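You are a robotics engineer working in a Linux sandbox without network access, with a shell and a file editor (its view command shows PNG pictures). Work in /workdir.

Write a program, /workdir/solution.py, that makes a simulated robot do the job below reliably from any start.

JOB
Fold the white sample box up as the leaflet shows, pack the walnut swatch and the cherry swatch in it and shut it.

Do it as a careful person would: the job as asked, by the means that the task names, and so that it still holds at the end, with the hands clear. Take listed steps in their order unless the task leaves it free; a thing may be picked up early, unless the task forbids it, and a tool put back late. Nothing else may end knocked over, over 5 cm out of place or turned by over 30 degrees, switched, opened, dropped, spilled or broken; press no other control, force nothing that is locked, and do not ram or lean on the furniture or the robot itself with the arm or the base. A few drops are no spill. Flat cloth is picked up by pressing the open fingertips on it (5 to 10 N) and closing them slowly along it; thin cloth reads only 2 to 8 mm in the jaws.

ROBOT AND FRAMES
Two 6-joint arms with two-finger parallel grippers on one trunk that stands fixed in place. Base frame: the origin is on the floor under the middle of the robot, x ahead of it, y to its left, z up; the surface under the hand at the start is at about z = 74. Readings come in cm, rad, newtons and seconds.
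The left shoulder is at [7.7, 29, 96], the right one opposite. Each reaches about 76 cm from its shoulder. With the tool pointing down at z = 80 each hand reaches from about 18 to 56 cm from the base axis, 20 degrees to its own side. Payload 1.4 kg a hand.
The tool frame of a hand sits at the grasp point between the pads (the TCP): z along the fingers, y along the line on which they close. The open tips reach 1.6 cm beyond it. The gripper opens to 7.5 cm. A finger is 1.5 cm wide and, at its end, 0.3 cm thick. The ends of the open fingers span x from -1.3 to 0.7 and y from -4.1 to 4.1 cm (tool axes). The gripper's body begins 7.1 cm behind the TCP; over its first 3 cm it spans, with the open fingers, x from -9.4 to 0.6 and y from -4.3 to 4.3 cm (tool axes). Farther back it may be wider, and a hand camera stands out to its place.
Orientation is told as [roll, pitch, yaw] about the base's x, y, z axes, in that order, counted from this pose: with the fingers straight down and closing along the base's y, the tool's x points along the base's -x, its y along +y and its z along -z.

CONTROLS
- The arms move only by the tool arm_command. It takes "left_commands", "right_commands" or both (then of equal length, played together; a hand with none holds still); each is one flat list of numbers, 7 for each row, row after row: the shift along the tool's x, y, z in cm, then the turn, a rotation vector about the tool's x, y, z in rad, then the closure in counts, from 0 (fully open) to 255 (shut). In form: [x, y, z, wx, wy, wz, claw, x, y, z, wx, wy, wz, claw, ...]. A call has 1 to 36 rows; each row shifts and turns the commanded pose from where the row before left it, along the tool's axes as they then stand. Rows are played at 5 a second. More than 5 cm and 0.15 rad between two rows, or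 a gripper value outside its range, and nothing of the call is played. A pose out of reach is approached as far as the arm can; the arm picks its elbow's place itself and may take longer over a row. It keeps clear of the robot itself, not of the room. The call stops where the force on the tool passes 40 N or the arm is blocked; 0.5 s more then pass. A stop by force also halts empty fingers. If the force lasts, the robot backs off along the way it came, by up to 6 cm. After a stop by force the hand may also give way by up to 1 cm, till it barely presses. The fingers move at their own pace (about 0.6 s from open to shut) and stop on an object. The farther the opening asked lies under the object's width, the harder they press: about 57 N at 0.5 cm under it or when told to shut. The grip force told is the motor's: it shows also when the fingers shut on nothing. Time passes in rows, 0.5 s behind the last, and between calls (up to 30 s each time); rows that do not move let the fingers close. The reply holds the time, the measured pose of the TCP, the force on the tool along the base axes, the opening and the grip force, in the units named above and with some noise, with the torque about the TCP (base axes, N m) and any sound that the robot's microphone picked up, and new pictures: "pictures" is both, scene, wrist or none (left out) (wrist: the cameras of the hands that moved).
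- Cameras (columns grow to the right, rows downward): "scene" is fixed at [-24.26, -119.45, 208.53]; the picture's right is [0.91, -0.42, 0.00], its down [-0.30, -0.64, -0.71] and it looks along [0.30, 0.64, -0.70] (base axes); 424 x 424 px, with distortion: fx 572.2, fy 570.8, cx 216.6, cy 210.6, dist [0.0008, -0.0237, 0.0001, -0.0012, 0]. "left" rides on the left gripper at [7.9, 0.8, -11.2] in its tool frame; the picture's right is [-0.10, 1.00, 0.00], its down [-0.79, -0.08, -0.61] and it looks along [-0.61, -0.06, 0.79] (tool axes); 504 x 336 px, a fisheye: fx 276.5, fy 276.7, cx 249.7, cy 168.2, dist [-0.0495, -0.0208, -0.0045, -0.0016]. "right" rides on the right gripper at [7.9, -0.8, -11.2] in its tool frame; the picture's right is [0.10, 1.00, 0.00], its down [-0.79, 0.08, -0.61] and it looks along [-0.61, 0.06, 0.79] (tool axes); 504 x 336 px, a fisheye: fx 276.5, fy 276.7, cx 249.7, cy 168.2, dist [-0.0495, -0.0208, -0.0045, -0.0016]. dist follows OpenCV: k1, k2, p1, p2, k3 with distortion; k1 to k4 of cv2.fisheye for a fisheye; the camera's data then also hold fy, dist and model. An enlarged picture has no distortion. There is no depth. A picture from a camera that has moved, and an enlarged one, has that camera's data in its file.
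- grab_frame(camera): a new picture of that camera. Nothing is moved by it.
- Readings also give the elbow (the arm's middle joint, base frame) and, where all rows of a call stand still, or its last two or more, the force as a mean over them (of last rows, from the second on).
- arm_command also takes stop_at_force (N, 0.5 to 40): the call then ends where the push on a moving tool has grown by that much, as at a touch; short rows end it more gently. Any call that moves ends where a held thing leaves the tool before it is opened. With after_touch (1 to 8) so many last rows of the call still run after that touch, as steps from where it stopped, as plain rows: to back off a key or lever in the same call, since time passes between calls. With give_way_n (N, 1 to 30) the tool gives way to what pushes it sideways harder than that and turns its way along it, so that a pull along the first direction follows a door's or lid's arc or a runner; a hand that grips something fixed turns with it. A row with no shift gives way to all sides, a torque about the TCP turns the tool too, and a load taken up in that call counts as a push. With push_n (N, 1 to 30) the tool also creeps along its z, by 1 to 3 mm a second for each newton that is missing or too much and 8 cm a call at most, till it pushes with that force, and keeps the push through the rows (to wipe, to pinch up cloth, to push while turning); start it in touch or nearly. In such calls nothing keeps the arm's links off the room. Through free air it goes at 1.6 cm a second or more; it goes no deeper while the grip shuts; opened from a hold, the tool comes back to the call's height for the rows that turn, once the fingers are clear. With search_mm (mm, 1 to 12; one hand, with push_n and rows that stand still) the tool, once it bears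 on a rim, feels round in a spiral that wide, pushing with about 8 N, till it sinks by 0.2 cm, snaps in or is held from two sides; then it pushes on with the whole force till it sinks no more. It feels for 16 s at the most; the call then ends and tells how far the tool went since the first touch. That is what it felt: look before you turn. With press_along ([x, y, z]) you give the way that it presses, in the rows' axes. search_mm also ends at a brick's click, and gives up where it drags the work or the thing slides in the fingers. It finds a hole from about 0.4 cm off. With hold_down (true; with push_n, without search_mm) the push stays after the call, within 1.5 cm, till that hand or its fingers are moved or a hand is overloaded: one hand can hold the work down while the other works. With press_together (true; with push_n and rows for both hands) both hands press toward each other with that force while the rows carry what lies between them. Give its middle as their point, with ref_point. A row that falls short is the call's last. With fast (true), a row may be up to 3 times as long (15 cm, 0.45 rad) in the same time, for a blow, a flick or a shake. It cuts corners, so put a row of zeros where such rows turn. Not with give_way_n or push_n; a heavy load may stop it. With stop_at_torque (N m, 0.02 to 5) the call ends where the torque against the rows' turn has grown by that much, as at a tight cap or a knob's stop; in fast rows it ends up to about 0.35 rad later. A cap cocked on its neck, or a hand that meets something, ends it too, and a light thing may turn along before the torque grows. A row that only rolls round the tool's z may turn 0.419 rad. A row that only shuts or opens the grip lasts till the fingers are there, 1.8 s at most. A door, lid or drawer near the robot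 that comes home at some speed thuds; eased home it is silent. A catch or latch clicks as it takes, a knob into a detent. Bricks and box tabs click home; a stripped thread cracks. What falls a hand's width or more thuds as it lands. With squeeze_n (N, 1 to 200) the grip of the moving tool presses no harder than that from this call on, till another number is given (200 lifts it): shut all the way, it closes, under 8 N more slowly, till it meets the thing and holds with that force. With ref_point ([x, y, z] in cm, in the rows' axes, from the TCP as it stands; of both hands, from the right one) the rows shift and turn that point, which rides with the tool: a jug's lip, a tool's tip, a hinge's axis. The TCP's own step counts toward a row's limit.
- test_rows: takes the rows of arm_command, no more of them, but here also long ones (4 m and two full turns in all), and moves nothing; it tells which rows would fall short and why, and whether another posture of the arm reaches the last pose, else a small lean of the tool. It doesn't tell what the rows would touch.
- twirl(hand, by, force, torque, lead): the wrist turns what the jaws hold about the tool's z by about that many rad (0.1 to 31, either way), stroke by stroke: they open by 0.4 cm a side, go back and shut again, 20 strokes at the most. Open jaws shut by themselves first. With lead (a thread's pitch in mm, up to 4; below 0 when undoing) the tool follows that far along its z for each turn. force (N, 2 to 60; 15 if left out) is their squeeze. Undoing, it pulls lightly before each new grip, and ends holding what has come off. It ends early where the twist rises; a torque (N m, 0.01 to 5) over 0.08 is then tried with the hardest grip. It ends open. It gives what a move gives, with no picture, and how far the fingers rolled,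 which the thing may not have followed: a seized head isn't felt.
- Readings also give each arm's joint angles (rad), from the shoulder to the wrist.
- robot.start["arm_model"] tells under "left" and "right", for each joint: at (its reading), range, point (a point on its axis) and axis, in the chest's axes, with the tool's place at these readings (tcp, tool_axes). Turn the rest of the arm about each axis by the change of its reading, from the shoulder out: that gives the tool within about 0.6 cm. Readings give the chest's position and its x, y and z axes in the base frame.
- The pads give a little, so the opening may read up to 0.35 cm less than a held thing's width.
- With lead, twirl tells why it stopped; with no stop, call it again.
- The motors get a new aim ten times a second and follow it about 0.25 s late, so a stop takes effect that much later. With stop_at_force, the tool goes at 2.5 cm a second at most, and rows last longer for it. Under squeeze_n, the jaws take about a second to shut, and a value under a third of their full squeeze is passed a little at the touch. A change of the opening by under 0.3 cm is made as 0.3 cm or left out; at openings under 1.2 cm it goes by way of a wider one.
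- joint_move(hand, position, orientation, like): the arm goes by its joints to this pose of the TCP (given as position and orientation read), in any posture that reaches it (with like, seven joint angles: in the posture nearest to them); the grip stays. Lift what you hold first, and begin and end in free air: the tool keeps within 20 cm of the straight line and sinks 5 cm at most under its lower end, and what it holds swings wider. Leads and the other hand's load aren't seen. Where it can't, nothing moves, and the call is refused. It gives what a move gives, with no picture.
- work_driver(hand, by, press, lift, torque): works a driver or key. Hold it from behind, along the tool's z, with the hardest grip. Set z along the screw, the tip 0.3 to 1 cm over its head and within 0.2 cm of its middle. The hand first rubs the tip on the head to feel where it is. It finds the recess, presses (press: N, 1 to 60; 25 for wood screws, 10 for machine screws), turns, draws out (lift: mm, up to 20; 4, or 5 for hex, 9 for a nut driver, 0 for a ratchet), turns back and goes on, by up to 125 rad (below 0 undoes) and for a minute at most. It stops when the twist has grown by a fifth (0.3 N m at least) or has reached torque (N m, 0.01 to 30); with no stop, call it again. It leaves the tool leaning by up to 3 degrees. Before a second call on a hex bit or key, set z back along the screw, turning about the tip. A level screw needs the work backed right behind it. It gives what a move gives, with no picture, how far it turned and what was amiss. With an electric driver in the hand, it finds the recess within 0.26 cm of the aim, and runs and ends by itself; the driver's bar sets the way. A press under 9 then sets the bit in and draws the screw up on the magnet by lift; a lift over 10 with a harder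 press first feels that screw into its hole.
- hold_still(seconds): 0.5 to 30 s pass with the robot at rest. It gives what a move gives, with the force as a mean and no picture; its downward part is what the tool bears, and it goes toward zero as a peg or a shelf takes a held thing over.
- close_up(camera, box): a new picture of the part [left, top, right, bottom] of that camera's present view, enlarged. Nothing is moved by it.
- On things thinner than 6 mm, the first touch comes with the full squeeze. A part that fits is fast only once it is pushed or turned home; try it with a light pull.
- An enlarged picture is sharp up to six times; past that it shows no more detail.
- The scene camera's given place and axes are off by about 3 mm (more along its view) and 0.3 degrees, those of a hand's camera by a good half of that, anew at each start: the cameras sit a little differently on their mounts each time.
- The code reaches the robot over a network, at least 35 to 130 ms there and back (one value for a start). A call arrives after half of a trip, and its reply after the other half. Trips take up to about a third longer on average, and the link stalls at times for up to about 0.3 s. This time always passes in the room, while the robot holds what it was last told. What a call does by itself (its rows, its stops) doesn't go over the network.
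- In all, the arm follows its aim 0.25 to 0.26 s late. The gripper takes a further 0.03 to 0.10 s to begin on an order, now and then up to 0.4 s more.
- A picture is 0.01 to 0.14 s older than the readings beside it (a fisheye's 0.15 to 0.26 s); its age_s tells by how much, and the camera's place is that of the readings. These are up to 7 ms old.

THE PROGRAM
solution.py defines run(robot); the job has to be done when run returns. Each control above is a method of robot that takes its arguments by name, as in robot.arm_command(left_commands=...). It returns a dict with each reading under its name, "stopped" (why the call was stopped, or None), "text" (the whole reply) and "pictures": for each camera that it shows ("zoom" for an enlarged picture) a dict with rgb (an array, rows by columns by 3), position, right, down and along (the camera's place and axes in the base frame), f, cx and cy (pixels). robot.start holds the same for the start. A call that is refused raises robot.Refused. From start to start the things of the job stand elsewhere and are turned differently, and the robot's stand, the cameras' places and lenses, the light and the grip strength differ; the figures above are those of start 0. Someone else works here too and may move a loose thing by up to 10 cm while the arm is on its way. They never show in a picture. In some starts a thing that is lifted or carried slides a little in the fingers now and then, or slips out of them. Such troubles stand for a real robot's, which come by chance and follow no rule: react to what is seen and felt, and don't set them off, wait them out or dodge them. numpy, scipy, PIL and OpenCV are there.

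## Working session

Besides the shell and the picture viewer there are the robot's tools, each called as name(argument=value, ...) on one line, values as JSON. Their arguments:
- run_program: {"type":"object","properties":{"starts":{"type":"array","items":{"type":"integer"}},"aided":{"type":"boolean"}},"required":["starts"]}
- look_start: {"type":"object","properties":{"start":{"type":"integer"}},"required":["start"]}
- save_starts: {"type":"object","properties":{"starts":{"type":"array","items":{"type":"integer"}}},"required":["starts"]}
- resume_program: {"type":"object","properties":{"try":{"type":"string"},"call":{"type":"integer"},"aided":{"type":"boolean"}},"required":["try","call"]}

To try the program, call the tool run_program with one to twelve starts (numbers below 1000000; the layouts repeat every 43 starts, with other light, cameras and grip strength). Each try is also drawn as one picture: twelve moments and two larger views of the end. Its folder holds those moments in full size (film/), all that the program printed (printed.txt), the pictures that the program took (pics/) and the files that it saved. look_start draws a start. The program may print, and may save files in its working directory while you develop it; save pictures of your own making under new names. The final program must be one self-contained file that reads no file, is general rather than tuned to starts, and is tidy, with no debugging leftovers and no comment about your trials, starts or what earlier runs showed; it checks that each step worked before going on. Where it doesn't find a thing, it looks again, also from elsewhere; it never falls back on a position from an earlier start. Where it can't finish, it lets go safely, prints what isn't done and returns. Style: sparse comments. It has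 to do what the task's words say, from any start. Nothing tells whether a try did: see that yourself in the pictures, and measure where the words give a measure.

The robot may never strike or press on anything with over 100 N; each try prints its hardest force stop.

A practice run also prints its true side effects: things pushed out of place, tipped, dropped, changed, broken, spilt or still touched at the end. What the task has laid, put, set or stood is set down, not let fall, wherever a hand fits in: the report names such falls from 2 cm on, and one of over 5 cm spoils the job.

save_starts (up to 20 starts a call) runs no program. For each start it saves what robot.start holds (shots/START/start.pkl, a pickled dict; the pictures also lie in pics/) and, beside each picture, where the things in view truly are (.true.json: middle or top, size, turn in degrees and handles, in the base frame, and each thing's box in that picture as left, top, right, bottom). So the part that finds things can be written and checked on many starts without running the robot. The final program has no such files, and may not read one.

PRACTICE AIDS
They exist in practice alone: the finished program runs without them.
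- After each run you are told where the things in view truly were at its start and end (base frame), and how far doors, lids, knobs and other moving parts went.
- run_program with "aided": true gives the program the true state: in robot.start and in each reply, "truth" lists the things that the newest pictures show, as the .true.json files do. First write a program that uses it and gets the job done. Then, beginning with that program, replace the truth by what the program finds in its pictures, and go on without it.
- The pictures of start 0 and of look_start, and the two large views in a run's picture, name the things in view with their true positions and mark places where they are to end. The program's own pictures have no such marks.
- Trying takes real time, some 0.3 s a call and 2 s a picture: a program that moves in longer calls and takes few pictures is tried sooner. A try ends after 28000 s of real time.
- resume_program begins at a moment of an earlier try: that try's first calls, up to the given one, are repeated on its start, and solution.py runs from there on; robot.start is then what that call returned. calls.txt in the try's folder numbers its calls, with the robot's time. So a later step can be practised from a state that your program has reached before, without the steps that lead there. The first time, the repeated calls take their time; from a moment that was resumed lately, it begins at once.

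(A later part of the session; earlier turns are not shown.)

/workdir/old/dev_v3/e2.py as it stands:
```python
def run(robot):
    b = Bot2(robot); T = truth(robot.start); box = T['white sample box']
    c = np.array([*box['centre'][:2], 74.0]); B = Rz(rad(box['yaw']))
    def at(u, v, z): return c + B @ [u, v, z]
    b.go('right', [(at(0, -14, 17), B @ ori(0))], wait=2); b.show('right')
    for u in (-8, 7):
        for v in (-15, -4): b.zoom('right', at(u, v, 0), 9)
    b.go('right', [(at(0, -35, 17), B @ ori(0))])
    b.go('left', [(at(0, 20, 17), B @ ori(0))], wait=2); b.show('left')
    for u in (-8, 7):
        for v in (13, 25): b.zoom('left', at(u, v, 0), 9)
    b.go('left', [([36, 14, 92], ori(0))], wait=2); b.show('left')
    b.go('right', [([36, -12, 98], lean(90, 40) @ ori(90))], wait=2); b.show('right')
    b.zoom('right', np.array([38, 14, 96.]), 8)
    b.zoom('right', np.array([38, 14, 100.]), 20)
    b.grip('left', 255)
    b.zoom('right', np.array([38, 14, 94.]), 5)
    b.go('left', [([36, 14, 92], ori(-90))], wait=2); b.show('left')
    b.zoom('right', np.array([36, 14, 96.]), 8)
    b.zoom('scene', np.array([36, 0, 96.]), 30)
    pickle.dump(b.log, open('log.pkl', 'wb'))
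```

```bash
cd /workdir && cat src/80_job.py dev/dbg.py dev/dry.py; cat mk.sh lg.sh dev/full.py dev/env.py
```

```text
# The job

Chore = namedtuple('Chore', 'do task outcomes')  # the first outcome is the one hoped for


def chore(do, task, *details, outcomes):
    return Chore(do, lambda shape: task(shape, *details), outcomes)


class Job(Mover):

    def work(self, lines, names):
        """Do the chores that lines(name) says are left, those of a name in one place, moving the box as needed."""
        tries, begun = Counter(), None
        while pending := {name: line for name in sorted(names, key=lambda name: name != begun) if (line := lines(name))}:
            tasks = {}
            for name, line in pending.items():
                shape, tasks[name] = self.box.shape(), []
                for _, task, outcomes in line:
                    tasks[name].append(task(shape))
                    shape = shape.folded(outcomes[0])
            name = next((name for name in tasks if self.ease(tasks[name], BARE if name == begun else FAIR)), None)
            begun = name or next(iter(tasks))
            do, _, outcomes = pending[name][0] if name else (None, None, [{}])
            tries[begun, do] += 1
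            if tries[begun, do] > 5:
                raise Trouble(f'the {begun} would not stay folded' if name else f'the {begun} is out of reach')
            unchanged = {crease: self.box.angle(crease) for crease in outcomes[0]}
            try:
                if name:
                    task = tasks[name][0]
                    task.liking += self.random.normal(0, 0.1 * (tries[name, do] - 1), len(task.liking))
                    plan = self.plan(task)
                    self.trace_plan(name, do, plan)  # DEV
                    do(task, plan)
                    self.let_go(*self.arms.values())
                    self.inspect(*outcomes, unchanged, arm=plan.arm)
                else:
                    self.relocate(list(tasks.values()))
            except (Trouble, self.robot.Refused) as trouble:
                self.trace_trouble(trouble)  # DEV
                self.withdraw()
                self.inspect(unchanged, *outcomes)
            self.trace_done()  # DEV

    def prepare(self, task, plan):
        """Set the helping hand and bring the working one to its first step; gives it with its steps."""
        arm, other, shape = plan.arm, self.other(plan.arm), self.box.shape()
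        if plan.help is None:
            self.park(other)
        elif not other.holding:
            self.hold(other, task.helper.way(shape, plan.help)[0])
        self.reach(arm, task.way(shape, plan.option)[0], wait=2)
        self.confirm(arm)
        return arm, task.way(self.box.shape(), plan.option)

    def pinch_up(self, task, plan):
        arm, steps = self.prepare(task, plan)
        self.near(arm, steps[1])
        self.go(arm, steps[2:4], pace=2)
        self.grip(arm, 0, wait=1, squeeze_n=18)
        shift = (arm.where(steps[4].point) - steps[4].at) * [1, 1, 0]
        steps = [step._replace(at=step.at + shift) for step in steps]
        self.go_shut(arm, steps[4:9], pace=3)
        self.go(arm, steps[9:], pace=3, wait=2, squeeze_n=200)

    def carry_over(self, task, plan):
        arm, steps = self.prepare(task, plan)
        self.near(arm, steps[1])
        self.go(arm, steps[2:3])
        self.follow({arm: steps[3:-4]}, gain=0.5 if task.stroke is raise_front else 0.7)
        self.go(arm, steps[-4:], pace=3, wait=1)

    def turn_ear(self, task, plan):
        arm, steps = self.prepare(task, plan)
        if self.box.angle(plan.option[0]) < 70:
            self.near(arm, steps[1])
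            self.follow({arm: steps[2:9]}, gain=0.5)
            self.go(arm, steps[9:12], pace=3)
        self.go(arm, steps[12:14], pace=3)
        self.follow({arm: steps[14:15] * 2})
        self.go(arm, steps[15:], pace=3, wait=2)

    def roll_over(self, task, plan):
        arm, steps = self.prepare(task, plan)
        self.clicks = 0
        self.near(arm, steps[1])
        self.follow({arm: steps[2:-3]}, gain=0.5)
        for squeeze in (25, 35, 50):
            if arm.width > 1.15:
                self.go_shut(arm, steps[-3:-2], wait=5, squeeze_n=squeeze)
        self.go(arm, steps[-2:-1], wait=1, squeeze_n=200)
        self.go(arm, steps[-1:], pace=3, wait=2)

    def lock(self, task, plan):
        arm, steps = self.prepare(task, plan)
        if self.box.angle('top') < 84:
            self.near(arm, steps[1])
            for step in steps[2:4]:
                self.go_shut(arm, [step], pace=1.5, wait=4, squeeze_n=12)
            self.go(arm, steps[4:5], wait=1, squeeze_n=200)
            self.go(arm, steps[5:6], pace=3, wait=2)
            self.confirm(arm)
            steps = task.way(self.box.shape(), plan.option)
        self.go(arm, steps[6:7], wait=2)
        self.near(arm, steps[7], 0.15)
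        for step in steps[8:12]:
            self.go(arm, [step], pace=1.5, wait=2)
        self.go(arm, steps[12:], pace=3, wait=2)

    def lift(self, task, plan):
        arm, steps = self.prepare(task, plan)
        self.near(arm, steps[1], 0.3)
        self.grip(arm, 0, wait=0, squeeze_n=9)
        self.follow({arm: steps[3:-4]}, gain=0.4)
        self.go(arm, steps[-4:-2], pace=2.5)
        self.go(arm, steps[-2:], pace=2.5, wait=2, squeeze_n=200)

    def swing(self, task, plan):
        arm, steps = self.prepare(task, plan)
        self.go(arm, steps[1:2], wait=1)
        self.follow({arm: steps[2:-4]}, gain=0.4)
        self.go(arm, steps[-4:], pace=2.5, wait=2)

    def shut(self, task, plan):
        other, half = self.other(plan.arm), {'lid': 63, 'back': 90, 'tuck': self.box.angle('tuck')}
        self.reach(other, task.helper.way(self.box.shape(), plan.help)[0], wait=2)
        self.confirm(other)
        tuck = task.helper.way(self.box.shape().folded(half), plan.help)
        self.near(other, tuck[1])
        self.go(other, tuck[2:3])
        other.holding = tuck[2]
        arm, swing = self.prepare(task, plan)
        self.go(arm, swing[1:2], wait=1)
        self.follow({arm: swing[2:11]}, gain=0.4)
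        other.holding = None
        self.go(other, [tuck[1], *tuck[3:6]], wait=2)
        self.box.expect(half, 4)
        self.box.may_have_moved(0.5, 2)
        self.look(other, half, reach=0)
        if self.box.angle('back') + self.box.angle('lid') < 140:
            raise Trouble('the lid has slipped off the fingers')
        shape = self.box.shape()
        swing, tuck, v = task.way(shape, plan.option), task.helper.way(shape, plan.help), shape.R[0, :, 1]
        self.near(other, tuck[6])
        self.follow({other: tuck[7:9]}, gain=0.5)
        self.go(arm, swing[11:14], pace=3)
        self.near(arm, swing[14])
        backing = [swing[15]._replace(force=-v * (v @ step.force)) for step in tuck[9:-2]]
        self.follow({other: tuck[9:-3], arm: backing[:-1]}, gain=0.5)
        self.follow({other: tuck[-3:-2], arm: backing[-1:]}, pace=2)
        self.go(other, tuck[-2:], pace=2, wait=1)
        self.go(arm, swing[14:12:-1], wait=2)

    def press_flush(self, task, plan):
        arm, steps = self.prepare(task, plan)
        self.go(arm, steps[1:2], pace=3, wait=1)
        self.follow({arm: steps[2:-2]}, gain=0.4, pace=1.5)
        self.go(arm, steps[-2:], pace=2, wait=3)

    def flap_chores(self, name):
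        limit, enough, rests = FLAPS[name.split()[-1]]
        ears = [ear for ear in EARS if BLANK[ear][0] == name]
        outcomes = [{name: rest} | dict.fromkeys(ears, bent) for rest, bent in rests]
        line = [chore(self.pinch_up, nipping, name, outcomes=[{name: 14}]),
                chore(self.carry_over, sweeping, name, limit, outcomes=outcomes)]
        return line[np.searchsorted([RAISED, enough], self.box.angle(name)):]

    def ear_chores(self, name):
        side = BLANK[name][0]
        done = self.box.angle(name) > 70 and (self.box.angle(side) > 78 or 'back' in name)
        outcomes = [{name: ear, side: wall} for ear, wall in ((90, 87), (90, 68), (60, 85), (25, 85))]
        return [] if done else [chore(self.turn_ear, turning_in, name, outcomes=outcomes)]

    def front_chores(self, name):
        def folds(*angles):
            return [dict(zip(FRONT, three)) for three in angles]

        line = [chore(self.pinch_up, nipping, 'inner', outcomes=[{'inner': 12}]),
                chore(self.carry_over, fronting, raise_front, outcomes=folds((47, 36, 18), (25, 20, 15))),
                chore(self.roll_over, fronting, roll_front, outcomes=folds((90, 70, 109), (90, 90, 89), (70, 60, 45))),
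                chore(self.lock, locking, outcomes=folds((90, 90, 89), (90, 75, 104), (70, 60, 55)))]
        front, top, inner = (self.box.angle(name) for name in FRONT)
        if name == 'inner':
            return line[:int(inner < RAISED)]
        if front + top + inner > 245:
            return [] if self.clicks >= 2 and top > 83 else line[3:]
        return line[2 if front > 30 else int(front + top + inner > RAISED):]

    def lid_chores(self, name):
        def folds(*angles):
            return [dict(zip(LID, some)) for some in angles]

        line = [chore(self.lift, lifting, outcomes=folds((13, 2))),
                chore(self.swing, swinging, False, outcomes=folds((34, 3), (20, 2))),
                chore(self.shut, swinging, True, outcomes=folds((87, 82, 90), (88, 92, 87), (38, 38, 62), (38, 20, 55))),
                chore(self.press_flush, closing, outcomes=folds((88, 93, 87), (87, 82, 90), (38, 38, 62)))]
        back, lid = self.box.angle('back'), self.box.angle('lid')
        stage = np.searchsorted([RAISED, 25, 160, 178], back + lid)
        if name == 'back wall':
            return line[stage:3] if stage < 2 else []
        return line[stage:]

    def steps(self):
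        """Yields what is to be done next, and does it."""
        yield 'finding the things'
        self.survey()
        self.deliver(self.aside)
        yield 'folding the box'
        self.work(self.front_chores, ['inner'])
        self.work(self.flap_chores, SIDES)
        self.work(self.ear_chores, EARS)
        self.work(self.front_chores, ['front wall'])
        self.work(self.flap_chores, WINGS + ['tuck'])
        self.work(self.lid_chores, ['back wall'])
        yield 'packing the swatches'
        self.deliver(self.inside)
        yield 'shutting the lid'
        self.work(self.lid_chores, ['lid'])


RAISED = 7
FLAPS = {'side': (180, 78, ((86, -18), (88, -38), (70, 0), (50, 0), (30, 0))),
         'wing': (180, 86, ((93, 0), (75, 0), (55, 0), (35, 0))),
         'tuck': (108, 40, ((53, 0), (35, 0)))}  # how far to bend, where it must stay, where it and its ears may stay


def run(robot):
    job, step = Job(robot), None
    try:
        for step in job.steps():
            pass
    except (Trouble, robot.Refused) as trouble:
        print(f'Not done from {step} on: {trouble}.')
        with suppress(Trouble, robot.Refused):
            job.withdraw()
    for arm in job.arms.values():
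        with suppress(Trouble, robot.Refused):
            job.park(arm)
import pickle, os, sys, time, io
np.set_printoptions(precision=2, suppress=True, linewidth=170)
SHORT = {'left side': 'near side', 'right side': 'far side', 'left front ear': 'near front ear', 'right front ear': 'far front ear',
         'left back ear': 'near back ear', 'right back ear': 'far back ear', 'front wall': 'front', 'wall top': 'top', 'inner wall': 'inner',
         'back wall': 'back', 'lid': 'lid', 'lid flap': 'tuck', 'left lid wing': 'near wing', 'right lid wing': 'far wing'}
ABBR = {n: ''.join(w[0] for w in n.split()).upper() if ' ' in n else n for n in NAMES}
def truth(rep): return {t['name'].replace('white sample box ', ''): t for t in rep.get('truth', [])}
def true_angles(rep): return {SHORT[n]: t['now'] for n, t in truth(rep).items() if n in SHORT}
def log(*a):
    with open('log.txt', 'a') as f: print(*a, file=f)
class Counted:
    def __init__(s, robot, n=0): s.r = robot; s.n = n; s.start = robot.start; s.Refused = robot.Refused
    def __getattr__(s, k):
        f = getattr(s.r, k)
        def g(*a, **kw):
            s.n += 1
            try: rep = f(*a, **kw)
            except s.Refused as e: log('   !! #%d REFUSED' % s.n, k, str(e)[:200]); raise
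            if k != 'close_up':
                odd = [l for l in rep['text'].split('\n') if not l.startswith(('time_s', 'left_', 'right_', 'chest', 'left joints', 'right joints', 'stops so far'))]
                if odd: log('   !! #%d' % s.n, k, ' | '.join(odd)[:300])
            return rep
        return g
class Pk(pickle.Pickler):
    def persistent_id(s, o):
        if isinstance(o, type) and globals().get(o.__name__) is o and o.__name__ not in ('Counter', 'Rotation'): return o.__name__
        if isinstance(o, Counted): return 'ROBOT'
class Un(pickle.Unpickler):
    def persistent_load(s, n): return globals().get(n)
def dumps(o): b = io.BytesIO(); Pk(b).dump(o); return b.getvalue()
def load_all(path):
    out = []
    with open(path, 'rb') as f:
        while f.peek(1): out.append(Un(f).load())
    return out
def local(c, p): s = c.box.shape(); return s.R[0].T @ (p - s.t[0])
def draw(view, box):
    box.place(view, box.x); im = view.rgb[..., ::-1].copy(); shape = box.shape()
    idx, P, uv, n = view.borders(shape); off, st = view.edges(uv, n, np.full(len(uv), 2.0))
    for p, s in zip(uv, st): cv2.circle(im, tuple(int(v * 16) for v in p), 14, (0, 200, 0) if s > 0.25 else (0, 0, 255), -1, cv2.LINE_AA, 4)
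    return im
def revive(rec):
    """A view from a dumped record."""
    v = View(dict(rec['pic'], rgb=cv2.imdecode(rec['png'], 1)), rec['balls']); v.arm, v.q, v.mount = rec['arm'], rec['q'], rec['mount']; return v
class Dev(Job):
    verbose = 1; T = {}; dump = True
    def take(c, reply):
        Job.take(c, reply); c.T = c.T | true_angles(reply)
    def snap(c, arm, box=WIDE):
        view = Job.snap(c, arm, box); o = c.other(arm); p, R = read_pose(c.reply, arm.hand); M = R @ view.mount[1]
        view.rec = dict(n=c.robot.n, png=cv2.imencode('.png', view.rgb)[1], arm=deepcopy(arm), q=view.q, mount=view.mount, balls=o.balls(o.q)[len(HAND):], box=deepcopy(c.box), truth=truth(c.reply), T=c.T,
                        pic=dict(f=view.f, cx=view.centre[0], cy=view.centre[1], position=p + R @ view.mount[0], right=M[:, 0], down=M[:, 1], along=M[:, 2]))
        return view
    def save(c, view, **more):
        if c.dump:
            with open('looks.pkl', 'ab') as f: f.write(dumps(view.rec | more))
    def err(c, box):
        t = truth(c.reply).get('white sample box')
        if not t: return '(%.1f %.1f %.0f)' % tuple(box.pose) + ' '.join('%s=%.0f' % (ABBR[k], box.angle(k)) for k in NAMES if abs(box.angle(k)) > 3 and not 86 < box.angle(k) < 94)
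        e = box.pose - [*t['centre'][:2], t['yaw']]
        return 'err(%.1f %.1f %.0f) ' % (e[0], e[1], (e[2] + 180) % 360 - 180) + ' '.join('%s=%.0f/%.0f' % (ABBR[k], box.angle(k), v) for k, v in c.T.items() if abs(box.angle(k) - v) > 3)
    def trace_look(c, view, box, guesses):
        c.save(view, guesses=guesses, got=box); name = next(iter(guesses[0]), None)
        log('  #%d look %s %d/%d%s' % (c.robot.n, view.arm.hand[0], box.found, box.missed, '' if sound(box) else ' UNSOUND'), c.err(box), name and '[%s %.0f+-%.1f]' % (ABBR[name], box.angle(name), box.spread(name)) or '')
    def trace_survey(c, views, pose, merit):
        for v in views: c.save(v, survey=True)
        log('survey', c.box.pose, c.err(c.box), 'z %.2f' % c.table, 'leaflet', pose, '%.2f' % merit, 'table', c.top[0].min(0), c.top[0].max(0), [deg(a.offset).round(1) for a in c.arms.values()])
        for k, t in truth(c.robot.start).items():
            if 'swatch' in k or 'leaflet' in k: log('   true', k, t['centre'], t['yaw'])
    def trace_spot(c, view, pose, merit):
        ts = [t for k, t in truth(c.reply).items() if 'swatch' in k]; t = min(ts, key=lambda t: norm(t['centre'][:2] - pose[:2]), default=None)
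        log('  #%d spot' % view.rec['n'], pose, '%.2f' % merit, t and (t['name'][:3], t['centre'], t['yaw'], t['tilt']))
    def trace_move(c, goal): log('#%d MOVE' % c.robot.n, c.box.pose, '->', goal)
    def trace_trouble(c, e): log('#%d TROUBLE' % c.robot.n, repr(e), c.state())
    def trace_plan(c, name, do, plan):
        log('#%d %s %s: %s %s merit %.2f help %s' % (c.robot.n, do.__name__.upper(), name, plan.arm.hand, plan.option, plan.merit, plan.help))
    def state(c):
        t = truth(c.reply).get('white sample box')
        return 't=%.0f ' % c.reply['time_s'] + ' '.join('%s=%.0f' % (ABBR[k], c.T[k]) for k in NAMES if k in c.T and abs(c.T[k]) > 1.5) + ' ' + str(t and (*t['centre'], t['yaw'], t['tilt']))
    def trace_done(c):
        log('#%d = %s' % (c.robot.n, c.state()), '| est', c.err(c.box))
        if c.dump:
            os.makedirs('st', exist_ok=True); open('st/%d.pkl' % c.robot.n, 'wb').write(dumps({k: v for k, v in c.__dict__.items() if k != 'view'} | {'n': c.robot.n}))
    def trace(c, arm, step, lag):
        if not c.verbose: return
        B = c.box.shape().R[0]; _, _, pts, ax = arm.fk(arm.q); at = arm.where(step.point); W = np.array([70, 130, 100, 10, 10, 10]); t = truth(c.reply).get('white sample box')
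        F = np.linalg.lstsq(cross(ax, at - pts) / W[:, None], (arm.aim - arm.reading) * SERVO / W, rcond=None)[0]
        ch = {k: v for k, v in c.T.items() if abs(v - c.__dict__.setdefault('shown', {}).get(k, 0)) > 1}; c.shown.update(ch)
        log('      #%d %s at %s lag %s F %s ff %s w%.1f' % (c.robot.n, arm.hand[0], local(c, at).round(1), (lag @ B).round(1), (F @ B).round(0), (step.force @ B).round(0), arm.width), ' '.join('%s=%.0f' % (ABBR[k], v) for k, v in ch.items()), t and (*t['centre'][:2], t['yaw']))
    def carry(c, swatch, goals):
        log('#%d CARRY' % c.robot.n, swatch.pose, 'shade %.2f' % swatch.shade, '->', goals[0][0] if goals else None); out = Job.carry(c, swatch, goals); log('   to', out); return out
    def nudge(c, swatch): log('   NUDGE'); return Job.nudge(c, swatch)
    def find_swatches(c, *a, **k): Job.find_swatches(c, *a, **k); c.trace_done()
    def slide(c, way, angle): log('  #%d slide' % c.robot.n, way, '%.0f' % angle); return Job.slide(c, way, angle)
    def stages(c):
        w = lambda lines, names: lambda: c.work(lines, names)
        return dict(survey=c.survey, clear=lambda: c.deliver(c.aside), inner=w(c.front_chores, ['inner']), sides=w(c.flap_chores, SIDES), ears=w(c.ear_chores, EARS), front=w(c.front_chores, ['front wall']),
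                    wings=w(c.flap_chores, WINGS + ['tuck']), back=w(c.lid_chores, ['back wall']), pack=lambda: c.deliver(c.inside), lid=w(c.lid_chores, ['lid']))
def restore(path, robot=None, cls=None):
    d = load_all(path)[0]; c = (cls or Dev).__new__(cls or Dev); c.__dict__.update(d); c.view = None
    if robot: c.robot = Counted(robot, d['n']); c.take(robot.start)
    return c
def drive(c, first='survey', last='lid'):
    S = c.stages(); names = list(S); t0 = time.time()
    try:
        for k in names[names.index(first):names.index(last) + 1]: log('== %s (real %.0f s, cpu %.0f s)' % (k, time.time() - t0, time.process_time())); S[k]()
        log('FINISHED', c.state()); print('finished')
    except (Trouble, c.robot.Refused) as e:
        log('GAVE UP in', k, repr(e), c.state()); print('gave up in', k, e); c.withdraw()
    for arm in c.arms.values(): c.park(arm)
    log('END', c.state())
# kinematic dry run with perfect sight:  python3 - START... < dev/dry.py   (logs in /tmp/dry/START/log.txt)
exec(open('dev/env.py').read())
GEO = pickle.load(open('dev/geo.pkl', 'rb'))
class Fake:
    class Refused(Exception): pass
    def __init__(s, n):
        s.start = pickle.load(open(f'/workdir/shots/{n}/start.pkl', 'rb')); s.arms = {h: Arm(s.start, h) for h in HANDS}
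        s.rep = dict(s.start); s.pose = {h: a.aim_pose for h, a in s.arms.items()}; s.q = {h: a.aim for h, a in s.arms.items()}; s.floor = {h: 0 for h in HANDS}
    def arm_command(s, **k):
        s.rep = dict(s.rep, stopped=None, text='')
        for h, a in s.arms.items():
            rows = np.reshape(k.get(h + '_commands', []), (-1, 7)); p, R = s.pose[h]
            assert len(rows) <= 36
            if len(rows) and 'squeeze_n' in k: s.floor[h] = 4.65 * (k['squeeze_n'] == 30)
            for r in rows:
                assert norm(r[:3]) <= 5 and norm(r[3:6]) <= 0.15 and 0 <= r[6] <= 255, r
                p, R = p + R @ r[:3], R @ rv(r[3:6]); s.q[h] = a.ik(p, R)
                if a.margin(s.q[h]) < -0.002: s.rep['text'] = 'LIMIT %s %s' % (h, s.q[h].round(2))
                s.rep[h + '_gripper_width'] = max(s.floor[h], 7.5 * (1 - r[6] / 255))
            s.pose[h] = p, R; j = np.zeros(7); j[a.joints] = s.q[h]
            s.rep[h + '_joint angles'] = j; s.rep[h + '_position'] = p; s.rep[h + '_orientation'] = Rotation.from_matrix(R @ down()).as_euler('xyz')
        s.rep['time_s'] += 0.5 + 0.2 * max(len(v) for key, v in k.items() if 'commands' in key) / 7
        s.rep['text'] = s.rep['text'] or 'time_s'
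        return s.rep
    def joint_move(s, **k): return s.rep
class Dry(Dev):
    verbose = 0; dump = True
    def route(c, arm, goal, width, k):
        t = time.time(); p = Dev.route(c, arm, goal, width, k)
        if p is None or time.time() - t > 2: log('   ROUTE', p and len(p), '%.1f s' % (time.time() - t)); open('route.pkl', 'wb').write(dumps((c, arm, goal, width)))
        return p
    def survey(c):
        T = truths(c.n0); t = T['white sample box']; g = GEO[c.n0]; c.box.put([*t['centre'][:2], t['yaw']], 0.3, 1)
        c.things['leaflet'] = leaflet_block(g['leaflet'] if c.n0 != 28 else [62, 12, 0], 74)
        sw = [t for k, t in T.items() if 'swatch' in k]; right = min([-42] + [t['centre'][1] - 8 for t in sw])
        c.top = borders([(g['near'], right), (90, right), (90, 60), (g['near'], 60)])
        for t in sw: c.note(Swatch(np.array([*t['centre'][:2], t['yaw']], float), 74, 'cherry' in t['name']))
        assert len(sw) == 2
    def follow(c, strokes, gain=0.7, pace=2.5):
        Dev.follow(c, strokes, 0, pace)
        for a, s in strokes.items(): a.dragged = s[-1] if a.holding else None
    def settle(c, *a): pass
    def let_go(c, *arms):
        for a in arms:
            if a.holding: c.go(a, [(getattr(a, 'dragged', None) or a.holding).raised(0)]); a.dragged = None
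        Dev.let_go(c, *arms)
    def look(c, arm, *guesses, reach=13):
        box = deepcopy(c.box); box.expect(guesses[0] if guesses else {}, 1); box.found, box.missed = 200, 0; c.box = box; return box
    def spot(c, view, pose, reach, floor): return Swatch(np.array(pose, float), floor, c.last.shade)
    def forget(c, s): c.last = s; Dev.forget(c, s)
    def find_swatches(c, views=(), first=()):
        if len(c.swatches) < 2: c.note(Swatch(np.array([*first[0], c.last.pose[2]]), 74, c.last.shade))
    def lock(c, task, plan): Dev.lock(c, task, plan); c.clicks = 2
    def slide(c, way, angle):
        before = c.box.pose; draggers = c.draggers; got = []
        c.draggers = lambda *a: got.append(draggers(*a)) or got[0]
        try: arm = Dev.slide(c, way, angle)
        finally: del c.draggers
        b = np.array([s[0].at for s in got[0].values()]); a = np.array([s[-1].at for s in got[0].values()]); w = (bearing(a[-1] - a[0]) - bearing(b[-1] - b[0]) + 180) % 360 - 180
        c.box.put([*(a.mean(0) + turn(Z, w) @ ([*before[:2], 74] - b.mean(0)))[:2], before[2] + w], 0.3, 1); log('     ', len(b), 'hands ->', c.box.pose); return arm
for n in map(int, sys.argv[1:]):
    os.makedirs(f'/tmp/dry/{n}', exist_ok=True); os.chdir(f'/tmp/dry/{n}'); open('log.txt', 'w').close(); t0 = time.time()
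    c = Dry(Counted(Fake(n))); c.n0 = n; print(n, end=' ')
    try: drive(c, last=os.environ.get('LAST', 'lid'))
    except Trouble as e: print('park', e)
    L = open('log.txt').read()
    print('   sim %.0f s, real %.0f s;' % (c.reply['time_s'], time.time() - t0), *['%s %d' % (k, L.count(k)) for k in ('MOVE', 'slide', 'CARRY [', 'NUDGE', 'TROUBLE', 'LIMIT')], flush=True)
cat src/[0-8]*.py dev/dbg.py "$@" > solution.py
# sh lg.sh [RUN] : log without the step traces
cat ${1:-$(ls -d runs/* | tail -1)}/log.txt | grep -v '^      #' | sed -E "s/, 74.[12]//; s/ (FS|FFE|FBE|NS|NFE|NBE|front|top|inner)=(8[6-9]|9[0-2])( |$)/ /g;s/ (FS|FFE|FBE|NS|NFE|NBE|front|top|inner)=(8[6-9]|9[0-2])( |$)/ /g" | cut -c1-220
def run(robot): drive(Dev(Counted(robot)))
import glob, json
for f in sorted(glob.glob('/workdir/src/[0-8]*.py')) + ['/workdir/dev/dbg.py']: exec(compile(open(f).read(), f, 'exec'))
from mont import mont
def loadpic(png):
    d=json.load(open(png[:-4]+'.json')); d={k:(np.array(v) if isinstance(v,list) else v) for k,v in d.items()}
    d['rgb']=cv2.imread(png)[...,::-1].copy(); return d
def truths(s):
    d=json.load(open(glob.glob(f'/workdir/shots/{s}/pics/*scene.true.json')[0])); d=d if isinstance(d,list) else d['things']
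    return {t['name']:t for t in d}
def unfish(pic, f=117.):
    K=np.array([[pic['f'],0,pic['cx']],[0,pic['fy'],pic['cy']],[0,0,1.]]); P=np.array([[f,0,252],[0,f,252],[0,0,1.]])
    m=cv2.fisheye.initUndistortRectifyMap(K,np.array(pic['dist'],float),np.eye(3),P,(504,504),cv2.CV_32FC1)
    return dict(pic,rgb=cv2.remap(pic['rgb'],*m,cv2.INTER_LINEAR),f=f,cx=252,cy=252)
```

```bash
cd /workdir; cat dev/q1.py dev/q2.py dev/e2.py dev/lk.py; ls runs | tail -12
```

```text
exec(open('dev/env.py').read())
import warnings; warnings.simplefilter('ignore')
def lim(n): return (-50,112) if 'ear' in n else (0,120) if n=='inner' else (0,105)
for run in sys.argv[1:]:
    c=restore(sorted(glob.glob('runs/%s/st/*'%run))[0])
    for r in load_all('runs/%s/looks.pkl'%run):
        G=r.get('guesses')
        if not G or not G[0]: continue
        names=list(G[0]); T=[r['T'].get(n,0) for n in names]; v=revive(r); t0=time.time()
        c.box=r['box']; c.box.expect({k:a for k,a in r['T'].items() if k not in names},2)
        b=c.box.fitted(v,G[0]); c.box=b; b.place(v,b.x); L=np.array([lim(n) for n in names],float).T
        best,margin=likeliest(c.misfit(v,names,L),np.array([[g[n] for n in names] for g in G]),L,c.random)
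        f=b.fitted(v,dict(zip(names,best)))
        got=np.array([f.angle(n) for n in names])
        print(run[4:],r['n'],ABBR[names[0]],np.round(T).astype(int),best.round().astype(int),got.round().astype(int),'m%.1f'%margin,'%d/%d'%(f.found,f.missed),'%.0fs'%(time.time()-t0),'BAD' if np.abs(got-T).max()>10 else '',flush=True)
exec(open('dev/env.py').read())
import warnings; warnings.simplefilter('ignore')
def lim(n): return (-50,112) if 'ear' in n else (0,120) if n=='inner' else (0,105)
for run in sys.argv[1:]:
    c=restore(sorted(glob.glob('runs/%s/st/*'%run))[0])
    for r in load_all('runs/%s/looks.pkl'%run):
        if not r.get('narrow'): continue
        v=revive(r); out=''
        for names,G in ((FRONT,[(70,60,45),(25,20,15)]),(['near back ear','near side'],[(25,68)]),(['far back ear','far side'],[(25,68)]),(['near front ear','near side'],[(25,68)])):
            T=[r['T'].get(n,0) for n in names]; t0=time.time()
            b=r['box'].fitted(v); c.box=b; b.place(v,b.x); L=np.array([lim(n) for n in names],float).T
            m=c.misfit(v,names,L); best,margin=likeliest(m,np.array(G,float),L,c.random)
            f=b.fitted(v,dict(zip(names,best))); got=np.array([f.angle(n) for n in names])
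            out+=' | %s %s %s m%.1f t%.1f%s'%(np.round(T).astype(int),best.round().astype(int),got.round().astype(int),margin,m(T)-m(best),' BAD' if np.abs(got-T).max()>10 else '')
        print(r['n'],'%d/%d'%(b.found,b.missed),out,flush=True)
def tour(c, k=5):
    c.let_go(*c.arms.values()); shape = c.box.shape(); target = shape.at('base', 0, -6, 2); seen = []
    task = Task(shape, gaze, product([target], (24, 28, 32), range(-120, 121, 30), (0, 15, 30, 45)))
    for _ in range(k):
        ch = []
        for arm in c.arms.values():
            good, merit, _ = c.rate(arm, task)
            for i in good[merit > GOOD]:
                step, = task.way(shape, task.options[i]); eye = step.tcp + step.R @ [7.9, 0, -11.2]
                ch.append((min([norm(unit(eye - target) - e) for e in seen] + [9]) - abs(task.options[i][1] - 28) / 40 - 0.02 * norm(arm.solve(step)[0] - arm.q) - (not seen) * task.options[i][3], i, arm, step, eye))
        _, i, arm, step, eye = max(ch, key=lambda a: a[0]); seen.append(unit(eye - target))
        c.park(c.other(arm)); c.reach(arm, step, wait=2); c.box.expect({n: c.T[n] for n in c.T}, 2); c.box.may_have_moved(0.4, 1.5); c.look(arm)
        v = c.snap(arm, NARROW); c.save(v, narrow=True); log('   gaze', c.robot.n, task.options[i][1:], local(c, eye))
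def say(c, arm, what): log('    #%d %s w%.2f z%.2f' % (c.robot.n, what, arm.width, local(c, arm.where())[2]), [c.T[k] for k in FRONT], c.clicks)
def roll(c, r=0.75):
    task = fronting(c.box.shape(), roll_front); plan = c.plan(task); c.trace_plan('front', c.roll_over, plan)
    arm, steps = c.prepare(task, plan); c.clicks = 0
    c.near(arm, steps[1]); c.follow({arm: steps[2:-3]}, gain=0.5); shut = steps[-3]._replace(at=steps[-3].at + (r - 0.4) * Z)
    for squeeze in (25, 35, 45, 55):
        if arm.width > 1.15: c.go_shut(arm, [shut], wait=5, squeeze_n=squeeze); say(c, arm, 'pinch %d' % squeeze)
    for squeeze, push in ((12, 0), (12, 8), (12, 14), (6, 10), (12, 20)):
        c.go_shut(arm, [shut._replace(force=-push * Z)], pace=1.5, wait=4, squeeze_n=squeeze); say(c, arm, 'seat %d %d' % (squeeze, push))
    c.go(arm, steps[-2:-1], wait=1, squeeze_n=200); say(c, arm, 'open'); c.go(arm, steps[-1:], pace=3, wait=2); say(c, arm, 'up')
def run(robot):
    c = restore('/workdir/runs/064_start11/st/504.pkl', robot)
    tour(c); c.trace_done(); roll(c); tour(c); c.trace_done()
    if sum(c.T[k] for k in FRONT) > 245:
        task = locking(c.box.shape()); plan = c.plan(task); c.trace_plan('front', c.lock, plan); c.lock(task, plan); say(c, plan.arm, 'locked'); tour(c, 3); c.trace_done()
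# python3 - RUN N... < dev/lk.py : pictures of these looks with the fit
exec(open('dev/env.py').read())
R={r['n']:r for r in load_all(glob.glob('runs/%s/looks.pkl'%sys.argv[1])[0])}
ims=[]
for n in sys.argv[2:]:
    r=R[int(n.rstrip('f'))]; v=revive(r)
    im=draw(v,r.get('got',r['box'])) if n.endswith('f') else v.rgb[...,::-1].copy()
    cv2.putText(im,n,(5,20),0,0.6,(0,255,255),2); ims.append(im)
k=min(3,len(ims)); ims+=[0*ims[0]]*(-len(ims)%k)
cv2.imwrite('view/a.png',np.vstack([np.hstack(ims[i:i+k]) for i in range(0,len(ims),k)]))
063_start1
063_start14
063_start3
063_start34
063_start38
063_start9
064_start1
064_start11
064_start2
064_start4
065_start11
066_start11
```

```bash
cd /workdir && sh lg.sh runs/066_start11 | tail -42; sh lg.sh runs/064_start11 | grep -E '^==|^#[0-9]+ =' | cut -c1-120; tail -40 runs/066_start11/calls.txt | cut -c1-200
```

```text
  #514 look r 372/75 err(-0.3 -0.2 -1)  
   gaze 515 (28, 0, 45) [-18.12 -17.1   20.45]
  #518 look r 267/62 err(-0.2 -0.3 -1)  
   gaze 519 (28, 90, 45) [ 10.94 -24.    20.45]
  #522 look r 362/18 err(-0.2 -0.0 -1)  
   gaze 523 (28, 60, 30) [  0.44 -21.83  25.29]
#523 = t=788 front=47 top=37 inner=15 FS=83 NFE=90 NBE=85 (43.6, 12.1, -31.0, 0) | est err(-0.2 -0.0 -1) 
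#523 ROLL_OVER front: right (0, -1, 0) merit 1.39 help (('base', 0, 5.5), 25, 0.0, 45, 20, -55)
  #525 look l 320/36 err(-0.5 -0.2 -1)  
  #532 look r 263/25 err(-0.3 -0.2 -1)  
    #545 pinch 25 w1.94 z0.73 [88.6, 81.5, 84.7] 0
    #546 pinch 35 w0.86 z0.61 [89.9, 71.2, 109.0] 0
    #547 seat 12 0 w0.91 z0.49 [89.9, 71.7, 108.4] 0
    #548 seat 12 8 w0.90 z0.22 [89.8, 73.6, 106.7] 0
    #549 seat 12 14 w0.91 z0.21 [89.7, 76.2, 104.2] 0
    #550 seat 6 10 w0.91 z0.20 [89.7, 78.1, 102.3] 0
    #551 seat 12 20 w0.91 z0.16 [89.7, 78.6, 101.8] 0
    #552 open w3.46 z0.36 [89.5, 78.9, 100.1] 0
    #553 up w3.46 z5.63 [89.5, 78.9, 100.1] 0
  #557 look l 220/66 err(-0.2 -0.4 0)  
   gaze 558 (28, 60, 0) [-0.02 -7.7  30.  ]
  #560 look l 168/12 err(-0.3 -0.2 0)  
   gaze 561 (28, -90, 45) [-11.08  12.07  20.46]
  #564 look r 307/58 err(-0.2 -0.1 0)  
   gaze 565 (28, 0, 45) [-17.91 -17.25  20.45]
  #568 look r 228/53 err(-0.0 -0.2 0)  
   gaze 569 (28, 90, 45) [ 11.05 -24.05  20.45]
  #572 look r 285/18 err(-0.1 -0.1 -0)  
   gaze 573 (28, 60, 30) [  0.58 -21.78  25.3 ]
#573 = t=864 top=79 inner=100 NS=90 NBE=85 (43.5, 12.1, -32.0, 0) | est err(-0.1 -0.1 -0) 
#573 LOCK front: left (0, -1, 0) merit 1.50 help None
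  #576 look l 251/38 err(-0.5 -0.2 0)  
   !! #583 arm_command heard: click, click
  #586 look l 222/49 err(-0.6 -0.6 -1)  
    #596 locked w0.00 z12.49 [89.5, 81.3, 97.7] 2
  #598 look l 197/12 err(-0.4 -0.5 -1)  
   gaze 599 (28, -120, 0) [-0.22 -4.27 30.  ]
  #602 look r 191/23 err(-0.2 -0.2 -1)  
   gaze 603 (28, 60, 45) [  0.59 -27.68  20.45]
  #606 look l 281/111 err(-0.4 -0.4 -0)  
   gaze 607 (28, -30, 45) [-21.29  -6.81  20.45]
#607 = t=917 top=81 inner=98 NS=90 NBE=85 (43.9, 12.7, -31.0, 0) | est err(-0.4 -0.4 -0) 
== survey (real 0 s, cpu 1 s)
#10 = t=22  (41.9, 12.7, -3.0, 0) | est err(0.0 -0.5 0) 
== clear (real 78 s, cpu 20 s)
#31 = t=63  (41.9, 12.7, -3.0, 0) | est err(-0.1 -0.6 0) 
#48 = t=85  (41.9, 12.7, -3.0, 0) | est err(-0.1 -0.7 0) 
== inner (real 148 s, cpu 22 s)
#59 = t=107 inner=10 (41.9, 12.5, -2.0, 0) | est err(-0.3 -1.0 -1) 
== sides (real 184 s, cpu 23 s)
#95 = t=167 inner=10 (39.7, 2.9, -27.0, 0) | est err(-0.6 -0.4 -1) 
#108 = t=194 inner=10 FS=14 (39.5, 3.1, -28.0, 0) | est err(-0.5 -0.2 -0) 
#142 = t=244 inner=10 FS=82 FFE=-17 FBE=-17 (39.5, 3.1, -28.0, 0) | est err(-0.7 -0.2 -0) FFE=5/-17 FBE=0/-17
#154 = t=262 inner=10 FS=82 FFE=-17 FBE=-17 NS=13 (39.5, 3.1, -27.0, 0) | est err(-0.7 0.2 -1) FFE=5/-17 FBE=-3/-17
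#183 = t=298 inner=10 FS=82 FFE=-17 FBE=-17 NS=68 (39.6, 3.1, -28.0, 0) | est err(-0.7 -0.2 -0) inner=13/10 FFE=5/-17 FB
#214 = t=336 inner=10 FS=82 FFE=-17 FBE=-17 NFE=-37 NBE=-37 (39.6, 3.1, -28.0, 0) | est err(-0.6 -0.1 0) inner=14/10 FS=
== ears (real 560 s, cpu 49 s)
#242 = t=379 inner=10 FS=82 FFE=-17 FBE=-17 NFE=-37 NBE=85 (39.6, 3.1, -28.0, 0) | est err(-0.7 -0.2 -0) FFE=3/-17
#267 = t=414 inner=10 FS=83 FBE=-17 NFE=-37 NBE=85 (39.6, 3.1, -28.0, 0) | est err(-0.6 -0.1 -0) 
#300 = t=463 inner=10 FS=82 FBE=-17 NFE=-37 NBE=85 (39.5, 2.1, -17.0, 0) | est err(-0.5 -0.2 -0) 
#329 = t=507 inner=10 FS=83 NFE=-37 NBE=85 (39.1, 2.3, -16.0, 0) | est err(-0.5 -0.2 -0) 
#356 = t=547 inner=10 FS=83 NFE=89 NBE=85 (39.1, 2.3, -16.0, 0) | est err(-0.7 -0.2 0) NFE=24/89
#367 = t=562 inner=10 FS=83 NFE=89 NBE=85 (41.1, 1.7, -15.0, 0) | est err(-0.8 -0.2 -1) NFE=24/89
#398 = t=606 inner=10 FS=83 NFE=90 NBE=85 (46.7, 5.0, -22.0, 0) | est err(-0.5 -0.2 -1) NFE=24/90
#424 = t=644 inner=10 FS=83 NS=82 NBE=85 (46.6, 7.3, -22.0, 0) | est err(-0.5 -0.6 -1) NFE=24/90
#452 = t=684 inner=10 FS=82 NFE=90 NBE=85 (44.8, 9.3, -28.0, 0) | est err(-0.6 -0.3 0) NFE=25/90 FS=86/82
#482 = t=728 inner=10 FS=82 NFE=90 NBE=85 (43.6, 12.1, -31.0, 0) | est err(-0.6 -0.3 -1) 
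== front (real 1138 s, cpu 80 s)
#504 = t=758 front=47 top=37 inner=15 FS=83 NFE=90 NBE=85 (43.6, 12.1, -31.0, 0) | est err(-0.4 -0.2 -1) FS=86/83 FFE=91
#529 = t=792 front=50 top=51 inner=15 FS=83 NFE=89 NBE=85 (43.9, 12.8, -31.0, 0) | est err(-0.5 -0.6 -0) front=55/50 top
#566 = t=842 front=43 top=19 inner=11 FS=83 NFE=89 NBE=85 (45.2, 12.7, -24.0, 0) | est err(-0.5 -0.6 -0) front=97/43 top
#587 = t=870 front=38 top=19 inner=11 FS=83 NFE=89 NBE=85 (44.8, 11.7, -24.0, 0) | est err(-0.6 -0.3 -0) front=99/38 top
#612 = t=900 front=39 top=19 inner=11 FS=83 NFE=89 NBE=85 (44.2, 10.6, -24.0, 0) | est err(-0.5 -0.2 -0) front=101/39 to
#633 = t=926 front=38 top=19 inner=11 FS=83 NFE=89 NBE=85 (43.8, 9.7, -24.0, 0) | est err(-0.5 -0.2 0) front=103/38 top=
#656 = t=954 front=38 top=19 inner=11 FS=83 NFE=89 NBE=85 (43.3, 8.7, -24.0, 0) | est err(-0.5 -0.2 0) front=95/38 top=9
#669 = t=971 front=38 top=19 inner=11 FS=83 NFE=83 NBE=85 (43.3, 8.7, -24.0, 0) | est err(-0.5 -0.3 0) NFE=91/83 front=9
568 861.0 s close_up
569 861.3 s close_up
570 862.2 s arm_command
571 864.3 s arm_command
572 864.4 s close_up
573 864.6 s close_up
574 868.5 s arm_command
575 872.0 s arm_command
576 872.1 s close_up
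577 873.5 s arm_command
578 874.7 s arm_command
579 875.7 s arm_command
580 876.7 s arm_command
581 877.8 s arm_command
582 880.0 s arm_command
583 882.0 s arm_command
584 883.0 s arm_command
585 884.5 s arm_command
586 884.6 s close_up
587 885.9 s arm_command
588 887.0 s arm_command
589 888.2 s arm_command
590 889.4 s arm_command
591 890.4 s arm_command
592 892.1 s arm_command
593 893.5 s arm_command
594 894.9 s arm_command
595 896.4 s arm_command
596 898.4 s arm_command
597 901.9 s arm_command
598 902.0 s close_up
599 902.2 s close_up
600 906.5 s arm_command
601 910.3 s arm_command
602 910.4 s close_up
603 910.7 s close_up
604 914.2 s arm_command
605 917.3 s arm_command
606 917.4 s close_up
607 917.6 s close_up
```

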